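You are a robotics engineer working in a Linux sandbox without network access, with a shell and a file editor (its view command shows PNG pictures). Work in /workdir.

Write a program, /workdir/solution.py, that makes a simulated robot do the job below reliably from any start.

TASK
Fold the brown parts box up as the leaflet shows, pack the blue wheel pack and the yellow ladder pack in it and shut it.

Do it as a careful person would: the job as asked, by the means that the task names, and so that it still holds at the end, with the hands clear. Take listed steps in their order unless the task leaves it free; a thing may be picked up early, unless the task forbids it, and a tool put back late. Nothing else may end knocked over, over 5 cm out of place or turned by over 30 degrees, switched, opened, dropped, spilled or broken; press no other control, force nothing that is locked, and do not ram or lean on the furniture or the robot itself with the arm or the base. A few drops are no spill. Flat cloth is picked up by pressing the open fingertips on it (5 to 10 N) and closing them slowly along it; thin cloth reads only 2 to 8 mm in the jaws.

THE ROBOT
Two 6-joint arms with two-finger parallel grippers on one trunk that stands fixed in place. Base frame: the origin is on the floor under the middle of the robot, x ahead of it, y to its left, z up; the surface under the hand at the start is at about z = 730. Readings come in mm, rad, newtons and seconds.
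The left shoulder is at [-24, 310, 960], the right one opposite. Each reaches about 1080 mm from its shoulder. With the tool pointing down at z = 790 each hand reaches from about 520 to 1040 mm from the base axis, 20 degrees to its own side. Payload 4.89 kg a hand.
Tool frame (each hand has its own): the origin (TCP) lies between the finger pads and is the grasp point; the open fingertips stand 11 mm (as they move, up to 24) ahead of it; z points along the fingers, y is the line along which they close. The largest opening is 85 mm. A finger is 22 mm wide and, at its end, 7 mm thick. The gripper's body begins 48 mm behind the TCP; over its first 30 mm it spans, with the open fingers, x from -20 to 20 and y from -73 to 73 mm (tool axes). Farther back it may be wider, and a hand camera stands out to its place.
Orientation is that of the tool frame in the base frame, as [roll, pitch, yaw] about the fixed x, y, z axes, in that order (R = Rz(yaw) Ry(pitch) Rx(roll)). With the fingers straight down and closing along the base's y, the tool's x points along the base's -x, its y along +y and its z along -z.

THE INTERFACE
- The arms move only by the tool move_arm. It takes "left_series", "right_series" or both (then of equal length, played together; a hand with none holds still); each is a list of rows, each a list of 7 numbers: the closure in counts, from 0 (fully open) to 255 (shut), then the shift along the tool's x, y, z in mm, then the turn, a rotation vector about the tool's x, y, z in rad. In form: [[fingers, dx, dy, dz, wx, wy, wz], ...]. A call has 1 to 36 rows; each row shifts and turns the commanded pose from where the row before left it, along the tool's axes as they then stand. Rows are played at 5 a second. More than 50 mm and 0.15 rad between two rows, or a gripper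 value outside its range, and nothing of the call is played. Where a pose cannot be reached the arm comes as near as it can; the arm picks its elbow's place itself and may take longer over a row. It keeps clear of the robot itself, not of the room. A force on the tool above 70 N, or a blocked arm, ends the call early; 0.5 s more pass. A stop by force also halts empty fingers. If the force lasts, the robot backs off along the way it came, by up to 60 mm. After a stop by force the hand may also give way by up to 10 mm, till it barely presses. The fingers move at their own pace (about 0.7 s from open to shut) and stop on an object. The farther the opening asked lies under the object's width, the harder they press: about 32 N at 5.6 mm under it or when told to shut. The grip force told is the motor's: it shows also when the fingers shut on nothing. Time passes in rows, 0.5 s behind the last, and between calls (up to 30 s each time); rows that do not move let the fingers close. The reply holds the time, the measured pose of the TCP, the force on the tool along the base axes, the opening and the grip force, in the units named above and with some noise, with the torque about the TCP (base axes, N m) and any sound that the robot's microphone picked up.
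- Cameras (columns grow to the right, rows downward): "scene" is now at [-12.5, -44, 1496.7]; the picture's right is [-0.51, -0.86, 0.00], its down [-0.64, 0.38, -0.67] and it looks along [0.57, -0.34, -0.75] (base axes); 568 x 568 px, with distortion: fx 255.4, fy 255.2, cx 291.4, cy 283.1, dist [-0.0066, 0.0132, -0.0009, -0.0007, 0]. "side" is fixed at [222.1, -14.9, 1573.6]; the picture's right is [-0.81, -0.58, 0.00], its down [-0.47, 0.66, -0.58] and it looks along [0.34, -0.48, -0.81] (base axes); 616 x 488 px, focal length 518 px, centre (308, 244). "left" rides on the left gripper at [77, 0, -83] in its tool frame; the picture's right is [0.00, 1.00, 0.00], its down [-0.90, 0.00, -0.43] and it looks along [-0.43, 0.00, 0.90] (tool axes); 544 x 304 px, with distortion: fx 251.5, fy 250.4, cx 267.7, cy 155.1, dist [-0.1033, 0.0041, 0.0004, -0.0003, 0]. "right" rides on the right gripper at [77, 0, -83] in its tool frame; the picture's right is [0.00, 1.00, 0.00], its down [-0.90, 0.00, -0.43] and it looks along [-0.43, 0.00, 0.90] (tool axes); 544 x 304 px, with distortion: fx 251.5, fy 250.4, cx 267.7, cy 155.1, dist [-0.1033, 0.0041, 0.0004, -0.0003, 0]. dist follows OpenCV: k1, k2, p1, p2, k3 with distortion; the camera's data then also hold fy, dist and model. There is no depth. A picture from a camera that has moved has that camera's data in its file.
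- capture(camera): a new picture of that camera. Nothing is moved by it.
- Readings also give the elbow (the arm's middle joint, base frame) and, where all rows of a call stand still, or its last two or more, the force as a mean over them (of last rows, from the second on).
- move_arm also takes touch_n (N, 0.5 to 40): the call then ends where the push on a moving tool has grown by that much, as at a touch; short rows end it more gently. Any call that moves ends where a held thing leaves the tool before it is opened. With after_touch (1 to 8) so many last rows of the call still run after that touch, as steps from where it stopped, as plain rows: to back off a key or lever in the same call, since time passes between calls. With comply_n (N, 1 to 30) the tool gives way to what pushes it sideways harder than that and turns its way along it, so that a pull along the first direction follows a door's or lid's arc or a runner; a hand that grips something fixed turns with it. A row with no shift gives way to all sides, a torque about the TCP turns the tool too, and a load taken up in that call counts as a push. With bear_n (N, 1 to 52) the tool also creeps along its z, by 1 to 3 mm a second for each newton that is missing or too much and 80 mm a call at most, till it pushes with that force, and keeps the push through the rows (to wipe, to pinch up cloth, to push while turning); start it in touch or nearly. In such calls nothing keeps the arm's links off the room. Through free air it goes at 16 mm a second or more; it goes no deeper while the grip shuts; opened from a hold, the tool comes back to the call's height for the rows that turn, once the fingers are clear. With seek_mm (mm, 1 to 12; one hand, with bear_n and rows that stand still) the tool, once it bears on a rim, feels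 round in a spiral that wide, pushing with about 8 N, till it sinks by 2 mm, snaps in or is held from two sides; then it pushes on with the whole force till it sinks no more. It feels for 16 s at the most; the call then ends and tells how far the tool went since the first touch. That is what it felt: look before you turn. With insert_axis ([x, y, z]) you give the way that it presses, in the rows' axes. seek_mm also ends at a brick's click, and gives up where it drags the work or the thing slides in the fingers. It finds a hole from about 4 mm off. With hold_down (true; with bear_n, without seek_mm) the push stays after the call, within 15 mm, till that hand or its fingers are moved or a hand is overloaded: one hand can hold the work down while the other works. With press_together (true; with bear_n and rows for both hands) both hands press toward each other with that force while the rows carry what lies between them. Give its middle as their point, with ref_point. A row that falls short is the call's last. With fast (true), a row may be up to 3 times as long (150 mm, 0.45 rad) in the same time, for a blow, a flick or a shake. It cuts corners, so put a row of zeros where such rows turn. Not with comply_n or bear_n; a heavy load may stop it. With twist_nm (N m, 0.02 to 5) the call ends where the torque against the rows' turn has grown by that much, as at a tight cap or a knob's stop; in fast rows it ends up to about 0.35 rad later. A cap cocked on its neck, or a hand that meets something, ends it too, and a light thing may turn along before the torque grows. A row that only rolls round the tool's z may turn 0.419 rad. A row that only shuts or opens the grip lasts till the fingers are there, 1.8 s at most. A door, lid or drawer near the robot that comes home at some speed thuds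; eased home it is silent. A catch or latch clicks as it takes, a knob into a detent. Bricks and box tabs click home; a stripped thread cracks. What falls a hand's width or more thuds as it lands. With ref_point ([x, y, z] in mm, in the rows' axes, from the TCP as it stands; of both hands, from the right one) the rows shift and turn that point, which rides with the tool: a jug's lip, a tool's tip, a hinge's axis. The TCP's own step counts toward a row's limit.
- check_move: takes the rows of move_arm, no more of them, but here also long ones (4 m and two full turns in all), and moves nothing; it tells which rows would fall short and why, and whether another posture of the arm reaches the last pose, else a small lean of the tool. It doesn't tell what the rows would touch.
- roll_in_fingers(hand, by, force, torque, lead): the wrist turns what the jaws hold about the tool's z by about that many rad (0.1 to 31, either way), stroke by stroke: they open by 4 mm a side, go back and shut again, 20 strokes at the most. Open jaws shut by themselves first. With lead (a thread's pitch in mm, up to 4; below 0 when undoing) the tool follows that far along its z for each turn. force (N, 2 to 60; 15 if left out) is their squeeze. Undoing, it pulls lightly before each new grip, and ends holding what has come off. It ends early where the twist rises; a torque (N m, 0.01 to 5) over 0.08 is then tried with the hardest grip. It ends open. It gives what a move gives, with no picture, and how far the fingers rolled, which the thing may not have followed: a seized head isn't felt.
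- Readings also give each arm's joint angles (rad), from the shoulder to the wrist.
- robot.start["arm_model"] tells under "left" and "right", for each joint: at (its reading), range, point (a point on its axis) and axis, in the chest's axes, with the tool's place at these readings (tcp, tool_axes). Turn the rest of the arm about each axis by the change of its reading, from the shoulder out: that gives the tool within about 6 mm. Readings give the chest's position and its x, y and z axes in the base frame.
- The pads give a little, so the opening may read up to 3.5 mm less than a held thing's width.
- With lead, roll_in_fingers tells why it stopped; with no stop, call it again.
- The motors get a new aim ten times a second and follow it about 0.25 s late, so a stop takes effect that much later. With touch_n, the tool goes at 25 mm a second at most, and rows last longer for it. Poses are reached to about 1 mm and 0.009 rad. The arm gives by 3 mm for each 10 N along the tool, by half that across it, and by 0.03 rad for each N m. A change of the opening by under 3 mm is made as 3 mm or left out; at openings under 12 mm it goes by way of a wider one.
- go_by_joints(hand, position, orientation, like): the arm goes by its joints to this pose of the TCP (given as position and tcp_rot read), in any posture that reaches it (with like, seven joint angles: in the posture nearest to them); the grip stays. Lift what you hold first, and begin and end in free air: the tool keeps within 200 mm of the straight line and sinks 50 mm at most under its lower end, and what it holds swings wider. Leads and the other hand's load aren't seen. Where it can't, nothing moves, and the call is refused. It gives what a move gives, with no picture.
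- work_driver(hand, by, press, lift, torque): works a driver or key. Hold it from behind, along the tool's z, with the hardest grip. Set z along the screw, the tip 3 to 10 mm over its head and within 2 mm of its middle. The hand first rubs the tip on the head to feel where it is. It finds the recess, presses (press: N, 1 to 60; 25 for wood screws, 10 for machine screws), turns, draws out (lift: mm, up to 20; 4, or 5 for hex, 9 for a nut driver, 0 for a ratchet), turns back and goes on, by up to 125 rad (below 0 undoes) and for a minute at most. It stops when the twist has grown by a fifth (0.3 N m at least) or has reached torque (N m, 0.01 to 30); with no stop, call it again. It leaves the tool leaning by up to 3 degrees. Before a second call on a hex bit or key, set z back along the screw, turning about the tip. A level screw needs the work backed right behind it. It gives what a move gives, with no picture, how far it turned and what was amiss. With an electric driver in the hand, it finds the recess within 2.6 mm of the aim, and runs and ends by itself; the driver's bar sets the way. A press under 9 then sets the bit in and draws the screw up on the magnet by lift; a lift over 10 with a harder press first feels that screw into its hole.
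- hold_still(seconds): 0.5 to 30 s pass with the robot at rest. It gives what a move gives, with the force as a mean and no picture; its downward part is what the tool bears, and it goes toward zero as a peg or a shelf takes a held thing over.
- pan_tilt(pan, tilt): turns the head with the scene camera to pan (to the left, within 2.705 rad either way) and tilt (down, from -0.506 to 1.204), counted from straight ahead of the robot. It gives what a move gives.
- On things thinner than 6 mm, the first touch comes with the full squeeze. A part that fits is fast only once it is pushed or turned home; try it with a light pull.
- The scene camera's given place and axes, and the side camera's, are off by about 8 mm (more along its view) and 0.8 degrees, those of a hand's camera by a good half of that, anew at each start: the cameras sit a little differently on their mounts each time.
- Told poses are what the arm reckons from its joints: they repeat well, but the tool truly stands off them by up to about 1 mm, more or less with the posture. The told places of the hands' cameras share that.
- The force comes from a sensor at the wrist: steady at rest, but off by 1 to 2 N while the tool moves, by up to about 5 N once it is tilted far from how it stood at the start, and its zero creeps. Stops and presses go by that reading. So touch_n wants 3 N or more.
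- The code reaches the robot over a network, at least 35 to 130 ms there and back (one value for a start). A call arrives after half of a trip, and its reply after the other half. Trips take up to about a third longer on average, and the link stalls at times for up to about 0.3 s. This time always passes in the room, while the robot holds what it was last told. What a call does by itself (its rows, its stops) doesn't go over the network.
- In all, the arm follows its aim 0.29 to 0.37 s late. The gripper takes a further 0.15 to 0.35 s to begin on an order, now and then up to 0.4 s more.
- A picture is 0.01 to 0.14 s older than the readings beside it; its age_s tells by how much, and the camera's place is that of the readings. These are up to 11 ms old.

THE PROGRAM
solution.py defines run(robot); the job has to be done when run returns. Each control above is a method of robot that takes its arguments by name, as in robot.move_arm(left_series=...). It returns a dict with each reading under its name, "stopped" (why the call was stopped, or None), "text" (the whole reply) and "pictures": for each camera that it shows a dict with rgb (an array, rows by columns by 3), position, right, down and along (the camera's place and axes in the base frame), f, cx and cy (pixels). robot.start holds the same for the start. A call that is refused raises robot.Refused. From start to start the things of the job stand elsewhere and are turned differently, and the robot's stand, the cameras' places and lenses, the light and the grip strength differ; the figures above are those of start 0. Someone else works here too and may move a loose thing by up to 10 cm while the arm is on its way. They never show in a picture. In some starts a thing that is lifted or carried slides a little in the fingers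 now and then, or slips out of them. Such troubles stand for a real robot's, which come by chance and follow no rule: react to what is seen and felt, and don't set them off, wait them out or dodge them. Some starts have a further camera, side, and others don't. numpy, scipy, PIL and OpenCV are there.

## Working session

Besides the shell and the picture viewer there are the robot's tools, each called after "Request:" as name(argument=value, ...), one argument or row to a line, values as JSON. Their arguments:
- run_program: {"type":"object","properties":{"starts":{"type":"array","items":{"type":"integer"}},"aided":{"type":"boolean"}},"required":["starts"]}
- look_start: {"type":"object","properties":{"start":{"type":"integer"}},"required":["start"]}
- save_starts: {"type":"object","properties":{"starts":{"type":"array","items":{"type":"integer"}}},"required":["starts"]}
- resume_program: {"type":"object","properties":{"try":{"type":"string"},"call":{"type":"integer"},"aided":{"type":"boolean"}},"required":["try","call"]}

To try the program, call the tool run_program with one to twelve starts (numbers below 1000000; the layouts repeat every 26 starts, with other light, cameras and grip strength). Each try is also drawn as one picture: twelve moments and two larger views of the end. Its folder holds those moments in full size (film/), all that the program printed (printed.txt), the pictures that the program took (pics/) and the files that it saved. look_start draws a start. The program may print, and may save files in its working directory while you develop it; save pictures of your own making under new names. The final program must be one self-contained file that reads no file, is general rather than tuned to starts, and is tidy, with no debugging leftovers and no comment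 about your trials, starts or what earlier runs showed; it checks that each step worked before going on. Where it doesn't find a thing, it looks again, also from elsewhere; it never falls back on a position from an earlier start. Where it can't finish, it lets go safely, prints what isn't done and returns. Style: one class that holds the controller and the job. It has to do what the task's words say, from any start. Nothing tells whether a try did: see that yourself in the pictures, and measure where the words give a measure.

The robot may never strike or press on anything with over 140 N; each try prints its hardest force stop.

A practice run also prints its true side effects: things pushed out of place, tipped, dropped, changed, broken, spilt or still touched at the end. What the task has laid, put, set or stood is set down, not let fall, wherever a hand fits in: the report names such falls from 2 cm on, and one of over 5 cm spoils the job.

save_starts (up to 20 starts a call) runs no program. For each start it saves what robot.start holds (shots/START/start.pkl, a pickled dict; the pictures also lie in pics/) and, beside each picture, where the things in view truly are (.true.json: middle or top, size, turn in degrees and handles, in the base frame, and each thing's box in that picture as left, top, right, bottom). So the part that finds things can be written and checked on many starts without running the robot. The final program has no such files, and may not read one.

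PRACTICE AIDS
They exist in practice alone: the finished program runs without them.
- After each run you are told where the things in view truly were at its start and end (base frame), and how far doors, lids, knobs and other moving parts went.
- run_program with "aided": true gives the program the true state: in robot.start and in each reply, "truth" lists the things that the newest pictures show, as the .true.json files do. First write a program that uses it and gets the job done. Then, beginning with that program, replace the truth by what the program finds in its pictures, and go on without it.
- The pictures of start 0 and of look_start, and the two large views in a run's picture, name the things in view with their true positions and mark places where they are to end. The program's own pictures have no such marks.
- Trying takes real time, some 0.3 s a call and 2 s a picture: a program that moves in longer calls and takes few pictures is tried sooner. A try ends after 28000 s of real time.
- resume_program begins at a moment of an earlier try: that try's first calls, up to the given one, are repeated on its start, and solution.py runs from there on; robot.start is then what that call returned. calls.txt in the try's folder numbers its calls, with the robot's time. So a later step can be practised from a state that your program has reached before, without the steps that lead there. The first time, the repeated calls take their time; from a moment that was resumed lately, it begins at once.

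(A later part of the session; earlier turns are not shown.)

View /workdir/m.png

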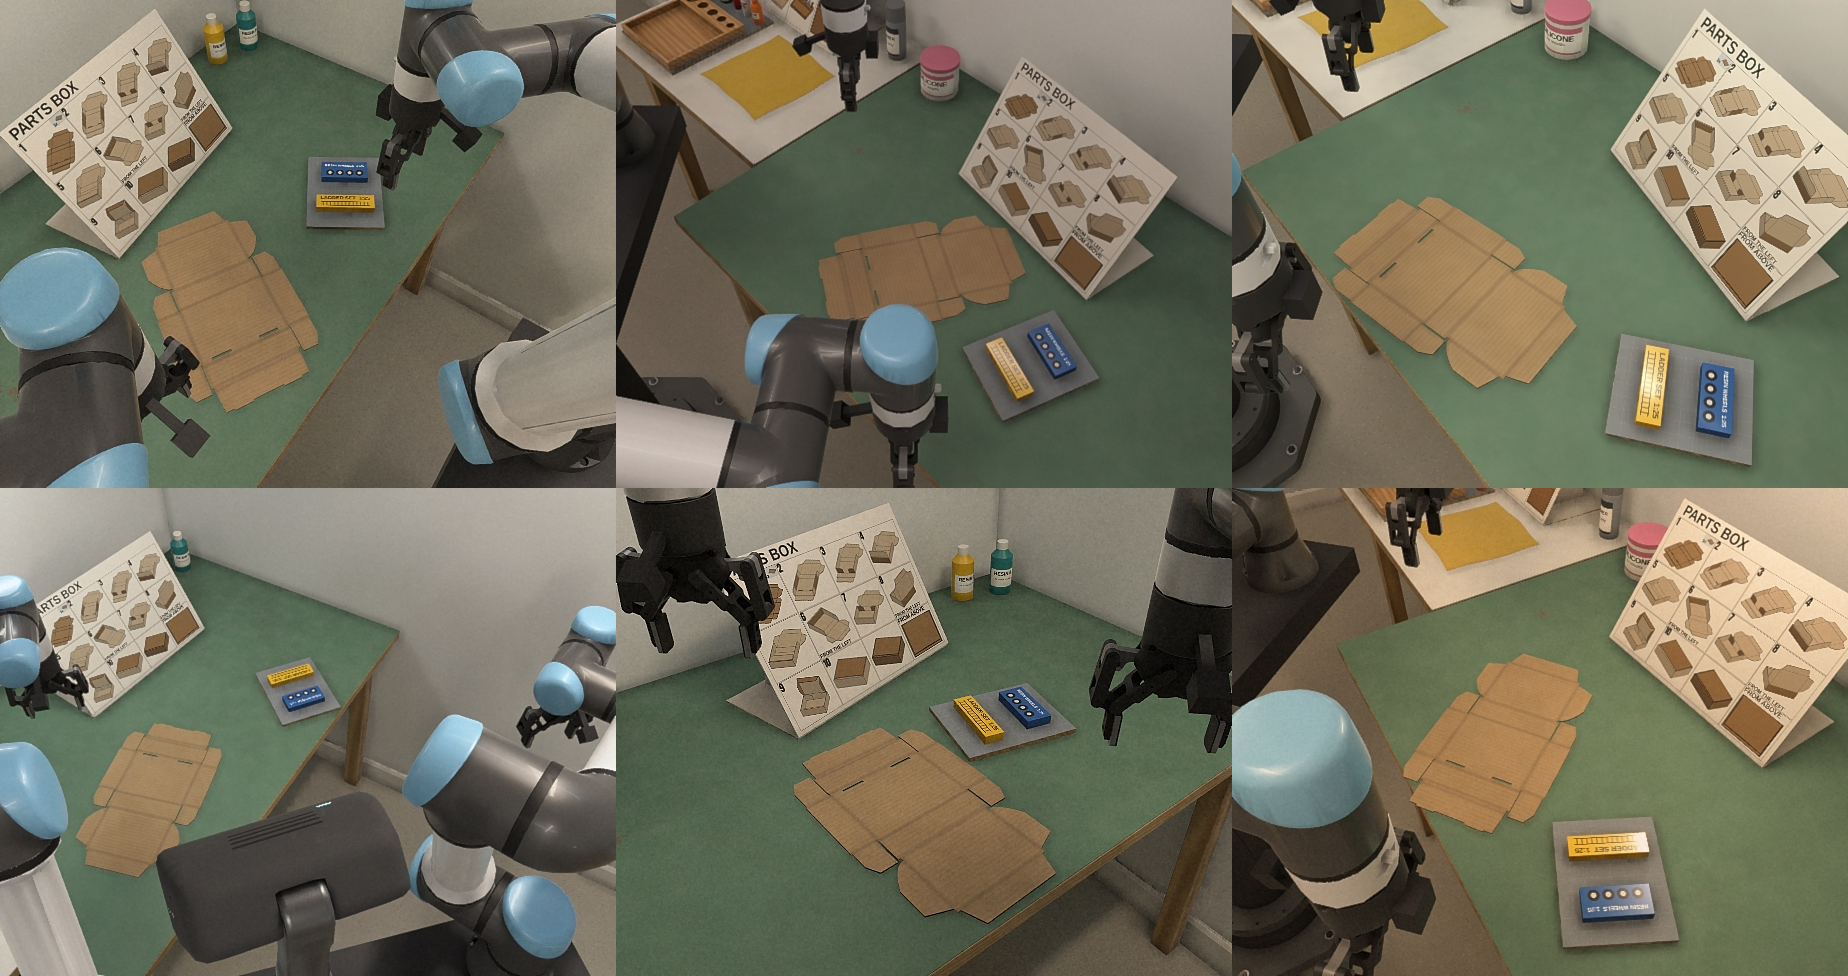

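```bash
cd /workdir; cat > geo.py <<'E'
import json,glob,pickle,numpy as np,collections
A=collections.defaultdict(list)
for s in range(26):
    T={}
    for f in glob.glob(f'shots/{s}/pics/*.true.json'):
        for t in json.load(open(f))['things']: T[t['name']]=t
    b=T['brown parts box']; c=np.array(b['centre']); y=np.radians(b['yaw'])
    R=np.array([[np.cos(y),-np.sin(y),0],[np.sin(y),np.cos(y),0],[0,0,1]])
    for n,t in T.items():
        if n.startswith('brown'):
            for k in ('centre','pivot','top'):
                if k in t: A[n,k].append(R.T@(np.array(t[k])-c))
            if 'handles' in t: A[n,'handle'].append(R.T@(np.array(t['handles'][0])-c))
            if 'axis' in t: A[n,'axis'].append(R.T@np.array(t['axis']))
            if 'shut_open' in t: A[n,'so'].append(t['shut_open'])
            if 'size' in t: A[n,'size'].append(t['size'])
        elif 'leaflet' in n: print(s,t)
np.set_printoptions(precision=1,suppress=True)
for k in sorted(A): print(k,len(A[k]),np.mean(A[k],0),np.std(A[k],0))
E
python3 geo.py
python3 -c "
from PIL import Image
m=Image.open('/workdir/shots/2/pics/000_side.png').crop((370,0,616,330)).resize((246*4,330*4),Image.LANCZOS)
m.save('/workdir/m.png')
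ims=[Image.open(f'/workdir/shots/{s}/pics/000_scene.png').crop((100,100,468,420)) for s in range(26)]
W=Image.new('RGB',(368*6,320*5))
for i,m in enumerate(ims): W.paste(m,(368*(i%6),320*(i//6)))
W.save('/workdir/m2.png')
"
```

```text
6 {'name': 'parts box leaflet', 'centre': [1112.0, 285.0, 863.0], 'size': [420.0, 193.0, 265.0], 'yaw': -54.0, 'tilt': 0, 'foot_top_z': [730.0, 995.0], 'box': [154, 226, 390, 356]}
('brown parts box', 'centre') 26 [0. 0. 0.] [0. 0. 0.]
('brown parts box', 'size') 26 [163. 123.   3.] [0. 0. 0.]
('brown parts box back wall', 'axis') 24 [ 1. -0.  0.] [0. 0. 0.]
('brown parts box back wall', 'centre') 24 [ 0.1 83.4  0. ] [0.5 0.5 0. ]
('brown parts box back wall', 'pivot') 24 [ 0.  61.7  0. ] [0.4 0.5 0. ]
('brown parts box back wall', 'so') 24 [90.  0.] [0. 0.]
('brown parts box front wall', 'axis') 25 [-1.  0.  0.] [0. 0. 0.]
('brown parts box front wall', 'centre') 25 [ -0.2 -83.2   0. ] [0.5 0.4 0. ]
('brown parts box front wall', 'pivot') 25 [ -0.1 -61.4   0. ] [0.5 0.4 0. ]
('brown parts box front wall', 'so') 25 [90.  0.] [0. 0.]
('brown parts box inner wall', 'axis') 19 [-1.  0.  0.] [0. 0. 0.]
('brown parts box inner wall', 'centre') 19 [  -0.5 -132.6    0. ] [0.5 0.4 0. ]
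('brown parts box inner wall', 'handle') 19 [  -0.5 -145.7    0. ] [0.6 0.3 0. ]
('brown parts box inner wall', 'pivot') 19 [  -0.5 -111.4    0. ] [0.5 0.4 0. ]
('brown parts box inner wall', 'so') 19 [90.  0.] [0. 0.]
('brown parts box inside', 'size') 26 [136.  86.] [0. 0.]
('brown parts box inside', 'top') 26 [0.  1.8 2. ] [0.4 0.5 0. ]
('brown parts box left back ear', 'axis') 25 [ 1. -0.  0.] [0. 0. 0.]
('brown parts box left back ear', 'centre') 25 [-102.8   82.9    0. ] [0.5 0.6 0. ]
('brown parts box left back ear', 'handle') 25 [-93.9 101.    0. ] [0.6 0.5 0. ]
('brown parts box left back ear', 'pivot') 25 [-103.7   58.4    0. ] [0.5 0.6 0. ]
('brown parts box left back ear', 'so') 25 [90.  0.] [0. 0.]
('brown parts box left front ear', 'axis') 19 [-1.  0.  0.] [0. 0. 0.]
('brown parts box left front ear', 'centre') 19 [-103.2  -84.9    0. ] [0.4 0.5 0. ]
('brown parts box left front ear', 'handle') 19 [ -94.3 -105.9    0. ] [0.4 0.7 0. ]
('brown parts box left front ear', 'pivot') 19 [-103.8  -57.9    0. ] [0.5 0.4 0. ]
('brown parts box left front ear', 'so') 19 [90.  0.] [0. 0.]
('brown parts box left lid wing', 'axis') 23 [0. 1. 0.] [0. 0. 0.]
('brown parts box left lid wing', 'centre') 23 [-92.6 164.4   0. ] [0.7 0.5 0. ]
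('brown parts box left lid wing', 'handle') 23 [-103.8  173.8    0. ] [0.7 0.5 0. ]
('brown parts box left lid wing', 'pivot') 23 [-76.7 161.6   0. ] [0.7 0.4 0. ]
('brown parts box left lid wing', 'so') 23 [90.  0.] [0. 0.]
('brown parts box left side', 'axis') 23 [0. 1. 0.] [0. 0. 0.]
('brown parts box left side', 'centre') 23 [-103.3    0.3    0. ] [0.5 0.6 0. ]
('brown parts box left side', 'pivot') 23 [-81.5   0.3   0. ] [0.5 0.5 0. ]
('brown parts box left side', 'so') 23 [90.  0.] [0. 0.]
('brown parts box lid', 'axis') 21 [ 1. -0.  0.] [0. 0. 0.]
('brown parts box lid', 'centre') 21 [  0.3 161.3   0. ] [0.6 0.4 0. ]
('brown parts box lid', 'pivot') 21 [  0.2 104.9   0. ] [0.6 0.4 0. ]
('brown parts box lid', 'so') 21 [90.  0.] [0. 0.]
('brown parts box lid flap', 'axis') 18 [ 1. -0.  0.] [0. 0. 0.]
('brown parts box lid flap', 'centre') 18 [  0.3 234.8   0. ] [0.9 0.3 0. ]
('brown parts box lid flap', 'handle') 18 [  0.3 245.    0. ] [0.8 0.4 0. ]
('brown parts box lid flap', 'pivot') 18 [  0.2 217.6   0. ] [0.9 0.5 0. ]
('brown parts box lid flap', 'so') 18 [90.  0.] [0. 0.]
('brown parts box right back ear', 'axis') 23 [ 1. -0.  0.] [0. 0. 0.]
('brown parts box right back ear', 'centre') 23 [103.1  82.6   0. ] [0.6 0.5 0. ]
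('brown parts box right back ear', 'handle') 23 [ 98.9 100.6   0. ] [0.5 0.5 0. ]
('brown parts box right back ear', 'pivot') 23 [103.9  58.1   0. ] [0.4 0.6 0. ]
('brown parts box right back ear', 'so') 23 [90.  0.] [0. 0.]
('brown parts box right front ear', 'axis') 16 [-1.  0.  0.] [0. 0. 0.]
('brown parts box right front ear', 'centre') 16 [102.7 -85.6   0. ] [0.5 0.5 0. ]
('brown parts box right front ear', 'handle') 16 [  98.4 -106.4    0. ] [0.6 0.6 0. ]
('brown parts box right front ear', 'pivot') 16 [103.4 -58.5   0. ] [0.4 0.7 0. ]
('brown parts box right front ear', 'so') 16 [90.  0.] [0. 0.]
('brown parts box right lid wing', 'axis') 18 [-0. -1.  0.] [0. 0. 0.]
('brown parts box right lid wing', 'centre') 18 [ 92.9 163.8   0. ] [0.7 0.5 0. ]
('brown parts box right lid wing', 'handle') 18 [104.2 173.5   0. ] [0.8 0.5 0. ]
('brown parts box right lid wing', 'pivot') 18 [ 77.3 161.4   0. ] [0.6 0.5 0. ]
('brown parts box right lid wing', 'so') 18 [90.  0.] [0. 0.]
('brown parts box right side', 'axis') 20 [-0. -1.  0.] [0. 0. 0.]
('brown parts box right side', 'centre') 20 [103.1  -0.1   0. ] [0.4 0.5 0. ]
('brown parts box right side', 'pivot') 20 [81.5 -0.1  0. ] [0.4 0.4 0. ]
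('brown parts box right side', 'so') 20 [90.  0.] [0. 0.]
('brown parts box wall top', 'axis') 24 [-1.  0.  0.] [0. 0. 0.]
('brown parts box wall top', 'centre') 24 [  -0.3 -108.     0. ] [0.5 0.5 0. ]
('brown parts box wall top', 'pivot') 24 [  -0.1 -104.6    0. ] [0.5 0.4 0. ]
('brown parts box wall top', 'so') 24 [90.  0.] [0. 0.]
```

View /workdir/m.png

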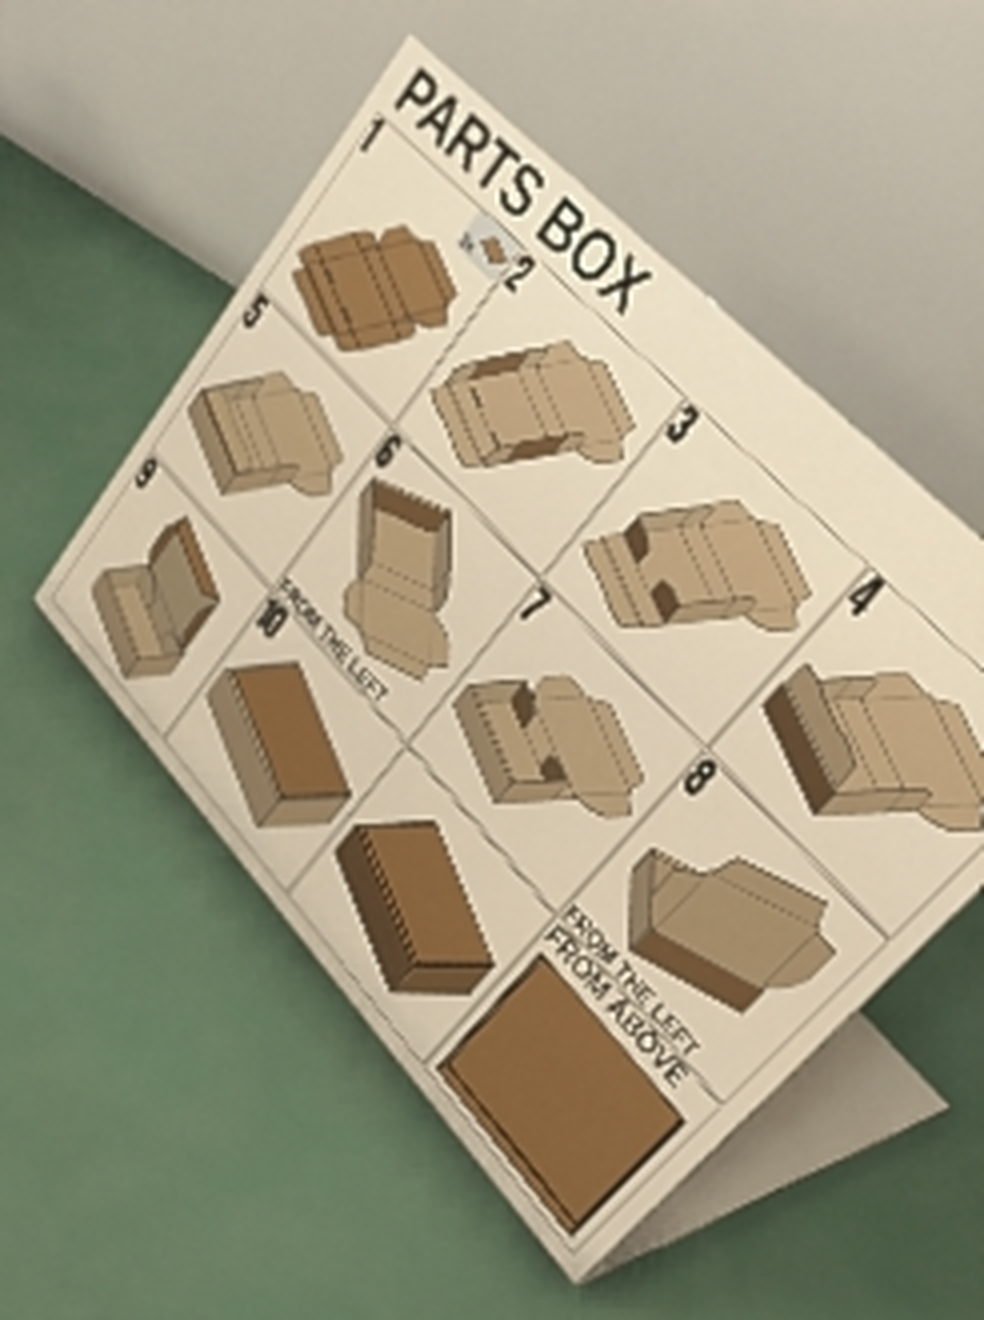

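View /workdir/m2.png

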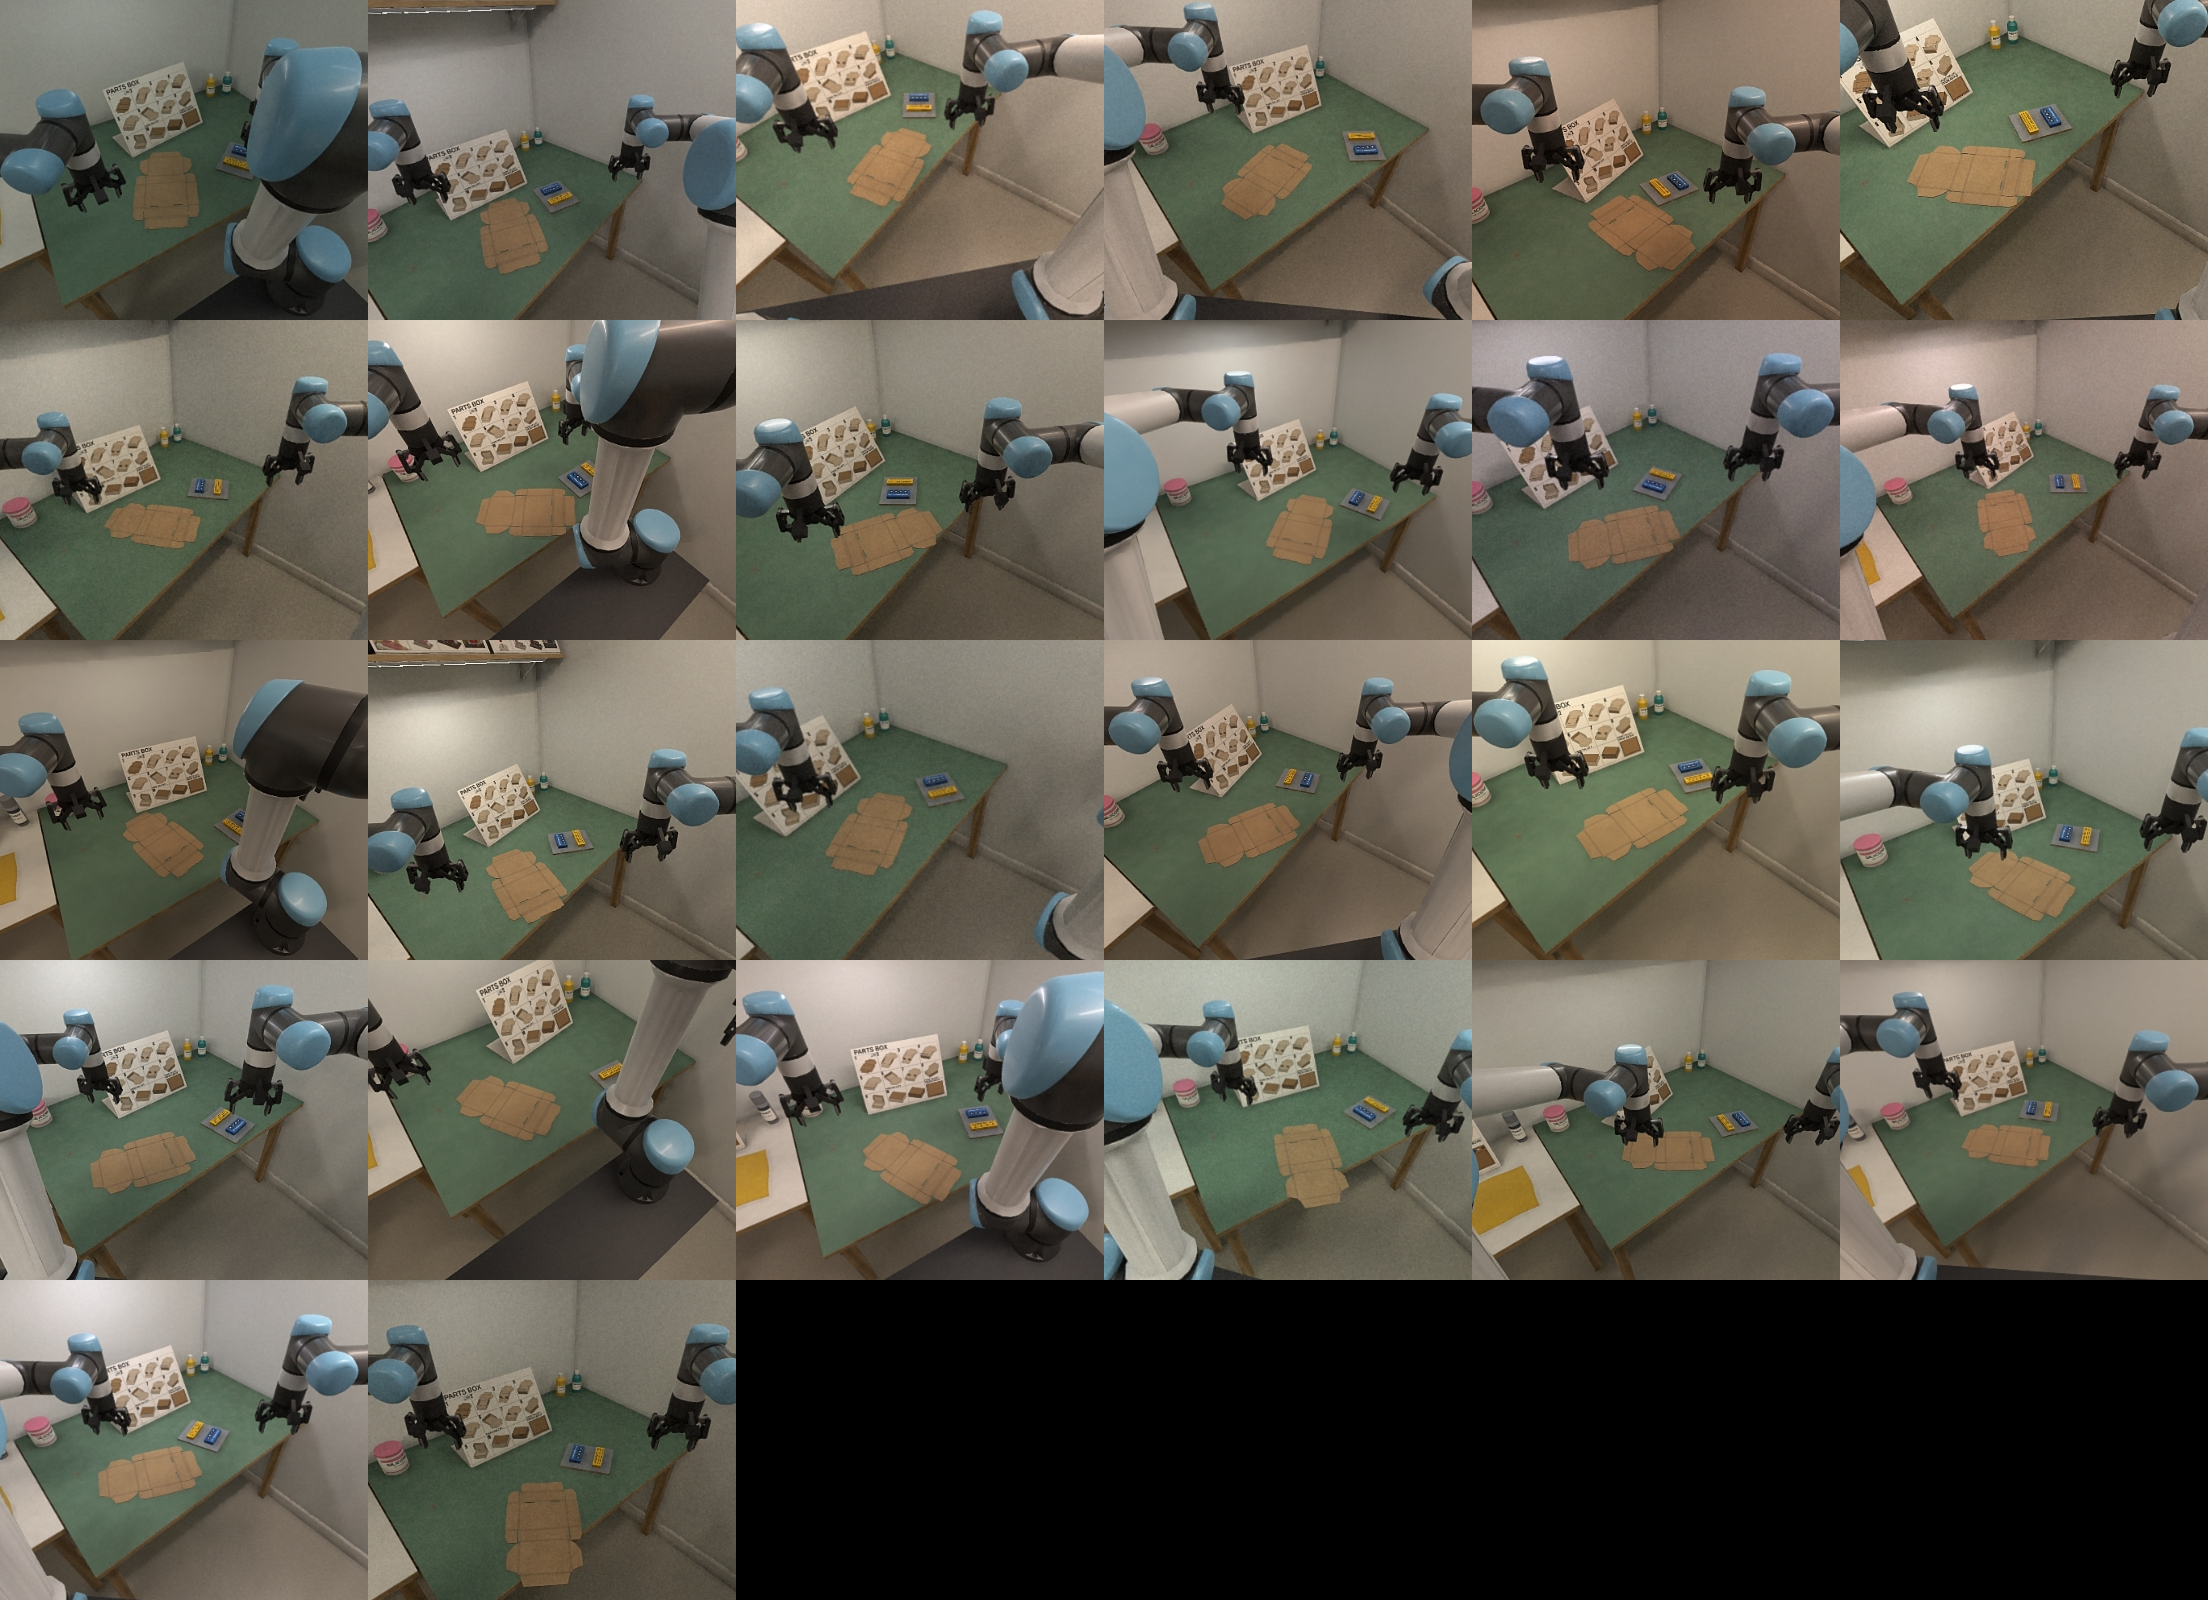

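```bash
cd /workdir; python3 -c "
import numpy, scipy, cv2, PIL; print(numpy.__version__, scipy.__version__, cv2.__version__)"; pip list 2>/dev/null | head -30; which gcc g++ cc
cat > solution.py <<'E'
import numpy as np, os, time
from scipy.spatial.transform import Rotation as Ro
def pose(r,h):
    return np.array(r[h+'_position'],float), Ro.from_euler('xyz',r[h+'_tcp_rot']).as_matrix()
def rows(p0,R0,p1,R1,g):
    rv=Ro.from_matrix(R0.T@R1).as_rotvec()
    n=int(max(1,np.ceil(np.linalg.norm(p1-p0)/35),np.ceil(np.linalg.norm(rv)/0.12)))
    out=[];R=R0
    for i in range(n):
        out.append([g]+list(R.T@(p1-p0)/n)+list(rv/n)); R=R@Ro.from_rotvec(rv/n).as_matrix()
    return out
def look(cam_pos,along,down):
    along=np.array(along,float);along/=np.linalg.norm(along)
    down=np.array(down,float);down-=along*(down@along);down/=np.linalg.norm(down)
    C=np.c_[np.cross(down,along),down,along]
    Ct=np.c_[[0,1,0],[-0.902,0,-0.432],[-0.432,0,0.902]]
    R=Ro.from_matrix(C@Ct.T).as_matrix()
    return np.array(cam_pos)-R@np.array([77,0,-83]),R
def run(robot):
    r=robot.start
    print(os.getcwd(), [k for k in r], [m for m in dir(robot) if m[0]!='_'])
    def go(h,p,R,g=0):
        nonlocal r
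        rs=rows(*pose(r,h),np.array(p,float),R,g)
        while rs:
            t=time.time()
            r=robot.move_arm(**{h+'_series':rs[:36]}); rs=rs[36:]
            print(time.time()-t,r['text'],list(r['pictures']),[k for k in r])
    go('right',[560,-450,1000],pose(r,'right')[1])
    # blank from above
    for c in ([760,40,1000],[805,44,900],[830,200,900],[780,-60,880],[700,60,860]):
        go('left',*look(c,[0,0,-1],[1,0,0]))
        t=time.time();r2=robot.capture(camera='left');print(time.time()-t,r2['text'],[k for k in r2])
    go('left',[750,150,1000],pose(r,'left')[1])
    n=np.array([np.cos(np.radians(36)),np.sin(np.radians(36)),0]); s=np.array([-n[1],n[0],0])
    a=n*np.cos(.7)+np.array([0,0,-np.sin(.7)])
    for off,d in ((0,330),(100,230),(-100,230)):
        go('left',*look(np.array([1112,285,863])+s*off-a*d,a,[0,0,1]))
        robot.capture(camera='left')
    print(robot.check_move(left_series=[[0,0,0,-900,0,0,0]]))
E
```

```text
2.3.5 1.16.1 4.12.0which: no gcc in (/usr/local/sbin:/usr/local/bin:/usr/sbin:/usr/bin:/sbin:/bin)
which: no g++ in (/usr/local/sbin:/usr/local/bin:/usr/sbin:/usr/bin:/sbin:/bin)
which: no cc in (/usr/local/sbin:/usr/local/bin:/usr/sbin:/usr/bin:/sbin:/bin)
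```

Request:
run_program(
  starts=[6],
  aided=true,
)

```text
start 6: the program ran to its end; ended at 17 s after 19 calls; force stops 0; side effects: none; picture: runs/003_start6/film.png
truly, at the start (base frame, mm): brown parts box middle [805.0, 44.0, 731.0], turned -16.0 degrees; blue wheel pack middle [1056.0, -148.0, 747.0], turned -13.0 degrees; brown parts box inside top [806.0, 46.0, 733.0], turned -16.0 degrees; yellow ladder pack middle [1036.0, -236.0, 747.0], turned -13.0 degrees; brown parts box left lid wing middle [761.0, 228.0, 731.0], turned to 0.0 degrees (shut 90.0, open 0.0); brown parts box left back ear middle [729.0, 152.0, 731.0], turned to 0.0 degrees (shut 90.0, open 0.0); brown parts box lid flap middle [870.0, 270.0, 731.0], turned to 0.0 degrees (shut 90.0, open 0.0); brown parts box lid middle [850.0, 199.0, 731.0], turned to -0.0 degrees (shut 90.0, open 0.0); brown parts box back wall middle [828.0, 124.0, 731.0], turned to -0.0 degrees (shut 90.0, open 0.0); brown parts box left side middle [706.0, 73.0, 731.0], turned to 0.0 degrees (shut 90.0, open 0.0); brown parts box right lid wing middle [940.0, 176.0, 731.0], turned to 0.0 degrees (shut 90.0, open 0.0); brown parts box right back ear middle [927.0, 95.0, 731.0], turned to 0.0 degrees (shut 90.0, open 0.0); brown parts box left front ear middle [683.0, -9.0, 731.0], turned to -0.0 degrees (shut 90.0, open 0.0); brown parts box front wall middle [782.0, -36.0, 731.0], turned to -0.0 degrees (shut 90.0, open 0.0); brown parts box right side middle [904.0, 16.0, 731.0], turned to 0.0 degrees (shut 90.0, open 0.0); parts box leaflet middle [1112.0, 285.0, 863.0], turned -54.0 degrees
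truly, at the end (base frame, mm): brown parts box middle [805.0, 44.0, 731.0], turned -16.0 degrees; blue wheel pack middle [1056.0, -148.0, 747.0], turned -13.0 degrees; brown parts box inside top [806.0, 46.0, 733.0], turned -16.0 degrees; yellow ladder pack middle [1036.0, -236.0, 747.0], turned -13.0 degrees; parts box leaflet middle [1112.0, 285.0, 863.0], turned -54.0 degrees; brown parts box right lid wing middle [940.0, 176.0, 731.0], turned to 0.0 degrees (shut 90.0, open 0.0); brown parts box lid flap middle [870.0, 270.0, 731.0], turned to 0.0 degrees (shut 90.0, open 0.0); brown parts box lid middle [850.0, 199.0, 731.0], turned to -0.0 degrees (shut 90.0, open 0.0); brown parts box right back ear middle [927.0, 95.0, 731.0], turned to 0.0 degrees (shut 90.0, open 0.0); brown parts box back wall middle [828.0, 124.0, 731.0], turned to -0.0 degrees (shut 90.0, open 0.0); brown parts box left lid wing middle [761.0, 228.0, 731.0], turned to 0.0 degrees (shut 90.0, open 0.0); brown parts box right side middle [904.0, 16.0, 731.0], turned to 0.0 degrees (shut 90.0, open 0.0); brown parts box left back ear middle [729.0, 152.0, 731.0], turned to 0.0 degrees (shut 90.0, open 0.0); silicone tub middle [887.0, 665.0, 780.0], turned -31.0 degrees; brown parts box left side middle [706.0, 73.0, 731.0], turned to 0.0 degrees (shut 90.0, open 0.0); brown parts box right front ear middle [881.0, -66.0, 731.0], turned to -0.0 degrees (shut 90.0, open 0.0)
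truly, parts that move: brown parts box left lid wing turns from 90 (shut) to 0 (open) degrees: 0 at the start, 0 to 0 on the way, 0 at the end; brown parts box left back ear turns from 90 (shut) to 0 (open) degrees: 0 at the start, 0 to 0 on the way, 0 at the end; brown parts box lid flap turns from 90 (shut) to 0 (open) degrees: 0 at the start, 0 to 0 on the way, 0 at the end; brown parts box lid turns from 90 (shut) to 0 (open) degrees: -0 at the start, -0 to -0 on the way, -0 at the end; brown parts box back wall turns from 90 (shut) to 0 (open) degrees: -0 at the start, -0 to -0 on the way, -0 at the end; brown parts box left side turns from 90 (shut) to 0 (open) degrees: 0 at the start, 0 to 0 on the way, 0 at the end; brown parts box right lid wing turns from 90 (shut) to 0 (open) degrees: 0 at the start, 0 to 0 on the way, 0 at the end; brown parts box right back ear turns from 90 (shut) to 0 (open) degrees: 0 at the start, 0 to 0 on the way, 0 at the end
120.0, 34.0, 17.0], 'yaw': -13.0, 'tilt': 0, 'foot_top_z': [739.0, 756.0]}, {'name': 'parts box leaflet', 'centre': [1112.0, 285.0, 863.0], 'size': [420.0, 193.0, 265.0], 'yaw': -54.0, 'tilt': 0, 'foot_top_z': [730.0, 995.0]}, {'name': 'brown parts box right lid wing', 'centre': [940.0, 176.0, 731.0], 'handles': [[953.0, 182.0, 731.0]], 'moves': 'turns', 'axis': [-0.28, -0.96, 0.0], 'pivot': [924.0, 178.0, 731.0], 'now': 0.0, 'shut_open': [90.0, 0.0]}, {'name': 'brown parts box lid flap', 'centre': [870.0, 270.0, 731.0], 'handles': [[873.0, 280.0, 731.0]], 'moves': 'turns', 'axis': [0.96, -0.28, 0.0], 'pivot': [865.0, 254.0, 731.0], 'now': 0.0, 'shut_open': [90.0, 0.0]}, {'name': 'brown parts box lid', 'centre': [850.0, 199.0, 731.0], 'moves': 'turns', 'axis': [0.96, -0.28, 0.0], 'pivot': [834.0, 145.0, 731.0],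 'now': -0.0, 'shut_open': [90.0, 0.0]}, {'name': 'brown parts box right back ear', 'centre': [927.0, 95.0, 731.0], 'handles': [[928.0, 114.0, 731.0]], 'moves': 'turns', 'axis': [0.96, -0.28, 0.0], 'pivot': [921.0, 72.0, 731.0], 'now': 0.0, 'shut_open': [90.0, 0.0]}, {'name': 'brown parts box back wall', 'centre': [828.0, 124.0, 731.0], 'moves': 'turns', 'axis': [0.96, -0.28, 0.0], 'pivot': [822.0, 104.0, 731.0], 'now': -0.0, 'shut_open': [90.0, 0.0]}, {'name': 'brown parts box left lid wing', 'centre': [761.0, 228.0, 731.0], 'handles': [[753.0, 240.0, 731.0]], 'moves': 'turns', 'axis': [0.28, 0.96, 0.0], 'pivot': [776.0, 221.0, 731.0], 'now': 0.0, 'shut_open': [90.0, 0.0]}, {'name': 'brown parts box right side', 'centre': [904.0, 16.0, 731.0], 'moves': 'turns', 'axis': [-0.28, -0.96, 0.0], 'pivot': [884.0, 22.0, 731.0], 'now': 0.0, 'shut_open': [90.0, 0.0]}, {'name': 'brown parts box left back ear', 'centre': [729.0, 152.0, 731.0], 'handles': [[743.0, 167.0, 731.0]], 'moves': 'turns', 'axis': [0.96, -0.28, 0.0], 'pivot': [722.0, 129.0, 731.0], 'now': 0.0, 'shut_open': [90.0, 0.0]}, {'name': 'silicone tub', 'centre': [887.0, 665.0, 780.0], 'size': [100.0, 100.0, 100.0], 'yaw': -31.0, 'tilt': 0, 'foot_top_z': [730.0, 830.0]}, {'name': 'brown parts box left side', 'centre': [706.0, 73.0, 731.0], 'moves': 'turns', 'axis': [0.28, 0.96, 0.0], 'pivot': [727.0, 67.0, 731.0], 'now': 0.0, 'shut_open': [90.0, 0.0]}, {'name': 'brown parts box right front ear', 'centre': [881.0, -66.0, 731.0], 'handles': [[871.0, -85.0, 731.0]], 'moves': 'turns', 'axis': [-0.96, 0.28, 0.0], 'pivot': [889.0, -40.0, 731.0], 'now': -0.0, 'shut_open': [90.0, 0.0]}], 'pictures': {}}
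```

```bash
cd /workdir; ls runs/003_start6 runs/003_start6/*/; cut -c1-600 runs/003_start6/printed.txt | head -60; cat runs/003_start6/calls.txt; tail -1 runs/003_start6/printed.txt | cut -c1-1200
```

```text
runs/003_start6:
calls.txt
film
film.png
pics
printed.txt
solution.py

runs/003_start6/film/:
00_0s.png
01_0s.png
02_5s.png
03_5s.png
04_5s.png
05_11s.png
06_11s.png
07_17s.png
08_17s.png
09_17s.png
10_17s.png
11_17s.png

runs/003_start6/pics/:
000_left.json
000_left.png
000_right.json
000_right.png
000_scene.json
000_scene.png
000_side.json
000_side.png
003_left.json
003_left.png
005_left.json
005_left.png
008_left.json
008_left.png
010_left.json
010_left.png
012_left.json
012_left.png
016_left.json
016_left.png
018_left.json
018_left.png
021_left.json
021_left.png
/workdir/runs/003_start6 ['stopped', 'text', 't', 'left_position', 'left_tcp_rot', 'left_force', 'left_moment', 'left_width', 'left_grasp_force', 'left_joint angles', 'left_elbow', 'right_position', 'right_tcp_rot', 'right_force', 'right_moment', 'right_width', 'right_grasp_force', 'right_joint angles', 'right_elbow', 'chest position', 'chest axes', 'head pan, tilt', 'truth', 'pictures', 'arm_model'] ['Refused', 'start']
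0.4773705005645752 t: 1.5
left_position: [700.6, 302.4, 970.1]
left_tcp_rot: [3.141, -0.002, 3.142]
left_force: [-0.1, -0.1, 0.1]
left_moment: [0.01, -0.03, 0.0]
left_width: 85.1
left_grasp_force: 0.0
left_joint angles: [-0.026, 0.412, 0.0, 1.515, 1.927, 1.571, -0.026]
left_elbow: [231.0, 417.1, 1349.0]
right_position: [559.9, -450.2, 999.7]
right_tcp_rot: [3.138, 0.002, 3.142]
right_force: [0.4, -0.9, 0.2]
right_moment: [0.13, 0.07, -0.01]
right_width: 85.1
right_grasp_force: 0.1
right_joint angles: [-0.332, 0.04, 0.0, 1.902, 1.944, 1.567, -0.332]
right_elbow: [78.9, -419.2, 1385.0]
right joints allow a turn about the tool's z of: [3.316, -2.618]
chest position: [-0.0, 0.0, 960.1]
chest axes: [[1.0, -0.0001, 0.0], [0.0001, 1.0, 0.0001], [0.0, -0.0001, 1.0]]
head pan, tilt: [-0.094, 0.689] [] ['stopped', 'text', 't', 'left_position', 'left_tcp_rot', 'left_force', 'left_moment', 'left_width', 'left_grasp_force', 'left_joint angles', 'left_elbow', 'right_position', 'right_tcp_rot', 'right_force', 'right_moment', 'right_width', 'right_grasp_force', 'right_joint angles', 'right_elbow', "right joints allow a turn about the tool's z of", 'chest position', 'chest axes', 'head pan, tilt', 'truth', 'pictures']
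0.7326016426086426 t: 4.0
left_position: [784.8, 61.6, 897.9]
left_tcp_rot: [3.14, -0.401, 3.141]
left_force: [-1.2, 1.2, -0.2]
left_moment: [-0.16, -0.15, 0.08]
left_width: 85.1
left_grasp_force: 0.1
left_joint angles: [0.262, 1.293, 0.0, 0.065, 0.969, 1.471, 0.241]
left_elbow: [453.0, 306.9, 1076.1]
left hand out of reach, approached as far as the arm can: row 9 (row 9: joint 3 at its end (1 is at the shoulder); short by 25.0 mm and 0.035 rad)
right_position: [560.1, -450.0, 999.8]
right_tcp_rot: [3.14, 0.0, 3.142]
right_force: [0.1, -0.1, 0.2]
right_moment: [0.01, 0.03, -0.01]
right_width: 85.1
right_grasp_force: 0.1
right_joint angles: [-0.332, 0.042, 0.0, 1.902, 1.944, 1.569, -0.33]
right_elbow: [78.9, -419.2, 1385.0]
left joints allow a turn about the tool's z of: [3.142, -2.793]
chest position: [-0.0, 0.1, 960.1]
chest axes: [[1.0, -0.0001, 0.0], [0.0001, 1.0, 0.0], [0.0, 0.0, 1.0]]
head pan, tilt: [-0.094, 0.689] [] ['stopped', 'text', 't', 'left_position', 'left_tcp_rot', 'left_force', 'left_moment', 'left_width', 'left_grasp_force', 'left_joint angles', 'left_elbow', 'left hand out of reach, approached as far as the arm can', 'right_position', 'right_tcp_rot', 'right_force', 'right_moment', 'right_width', 'right_grasp_force', 'right_joint angles', 'right_elbow', "left joints allow a turn about the tool's z of", 'chest position', 'chest axes', 'head pan, tilt', 'truth', 'pictures']
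0.4045591354370117 taken ['stopped', 'text', 'taken', 'truth', 'pictures']
0.28189516067504883 t: 5.0
left_position: [787.9, 61.6, 888.6]
left_tcp_rot: [3.14, -0.401, 3.141]
left_force: [-1.9, 0.9, 0.2]
left_moment: [-0.11, -0.24, 0.06]
left_width: 85.1
left_grasp_force: 0.0
left_joint angles: [0.262, 1.321, 0.0, 0.033, 0.965, 1.471, 0.241]
left_elbow: [456.1, 307.1, 1065.0]
left hand out of reach, approached as far as the arm can: row 1 (row 1: joint 3 at its end (1 is at the shoulder); short by 21.0 mm and 0.017 rad)
right_position: [560.3, -449.9, 999.7]
right_tcp_rot: [3.14, 0.0, 3.142]
right_force: [0.1, 0.1, -0.1]
right_moment: [-0.01, 0.02, 0.0]
right_width: 85.1
1 1.5 s move_arm
2 4.0 s move_arm
3 4.1 s capture
4 5.0 s move_arm
5 5.0 s capture
6 6.3 s move_arm
7 6.4 s capture
8 7.3 s move_arm
9 7.3 s capture
10 8.9 s move_arm
11 8.9 s capture
12 11.2 s move_arm
13 13.5 s move_arm
14 13.6 s capture
15 15.4 s move_arm
16 15.4 s capture
17 16.7 s move_arm
18 16.8 s capture
19 16.8 s check_move
{'stopped': None, 'text': 'left hand would fall short: row 1 (row 1: joint 3 at its end (1 is at the shoulder); short by 760.0 mm and 0.0 rad; no clear posture reaches the last pose from here)', 'left hand would fall short': 'row 1 (row 1: joint 3 at its end (1 is at the shoulder); short by 760.0 mm and 0.0 rad; no clear posture reaches the last pose from here)', 'truth': [{'name': 'brown parts box', 'centre': [805.0, 44.0, 731.0], 'size': [163.0, 123.0, 3.0], 'yaw': -16.0, 'tilt': 0, 'foot_top_z': [730.0, 733.0]}, {'name': 'blue wheel pack', 'centre': [1056.0, -148.0, 747.0], 'size': [100.0, 46.0, 17.0], 'yaw': -13.0, 'tilt': 0, 'foot_top_z': [739.0, 756.0]}, {'name': 'brown parts box inside', 'top': [806.0, 46.0, 733.0], 'size': [136.0, 86.0], 'yaw': -16.0}, {'name': 'yellow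 ladder pack', 'centre': [1036.0, -236.0, 747.0], 'size': [120.0, 34.0, 17.0], 'yaw': -13.0, 'tilt': 0, 'foot_top_z': [739.0, 756.0]}, {'name': 'parts box leaflet', 'centre': [1112.0, 285.0, 863.0], 'size': [420.0, 193.0, 265.0], 'yaw': -54.0, 'tilt': 0, 'foot_top_z': [730.0, 995.0]}, {'name': 'brown parts box right lid wing', 'centre': [940.0, 176.0, 731.0], 'handles': [[953.0, 182.0, 731.0]], 'moves': 'turns
```

```bash
cd /workdir; cat > mont.py <<'E'
import sys
from PIL import Image, ImageDraw
# usage: mont.py out cols scale files...
out,cols,sc=sys.argv[1],int(sys.argv[2]),float(sys.argv[3]); fs=sys.argv[4:]
ims=[Image.open(f).convert('RGB') for f in fs]
ims=[m.resize((int(m.width*sc),int(m.height*sc)),Image.LANCZOS) for m in ims]
w=max(m.width for m in ims);h=max(m.height for m in ims)
W=Image.new('RGB',(w*cols,h*((len(ims)+cols-1)//cols)))
for i,m in enumerate(ims):
    ImageDraw.Draw(m).text((3,3),fs[i].split('/')[-1],fill=(255,255,0)); W.paste(m,(w*(i%cols),h*(i//cols)))
W.save(out)
E
cd runs/003_start6/pics; python3 /workdir/mont.py /workdir/m.png 2 1.5 003_left.png 005_left.png 008_left.png 010_left.png 012_left.png 016_left.png 018_left.png 021_left.png
```

```text
(no output)
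```

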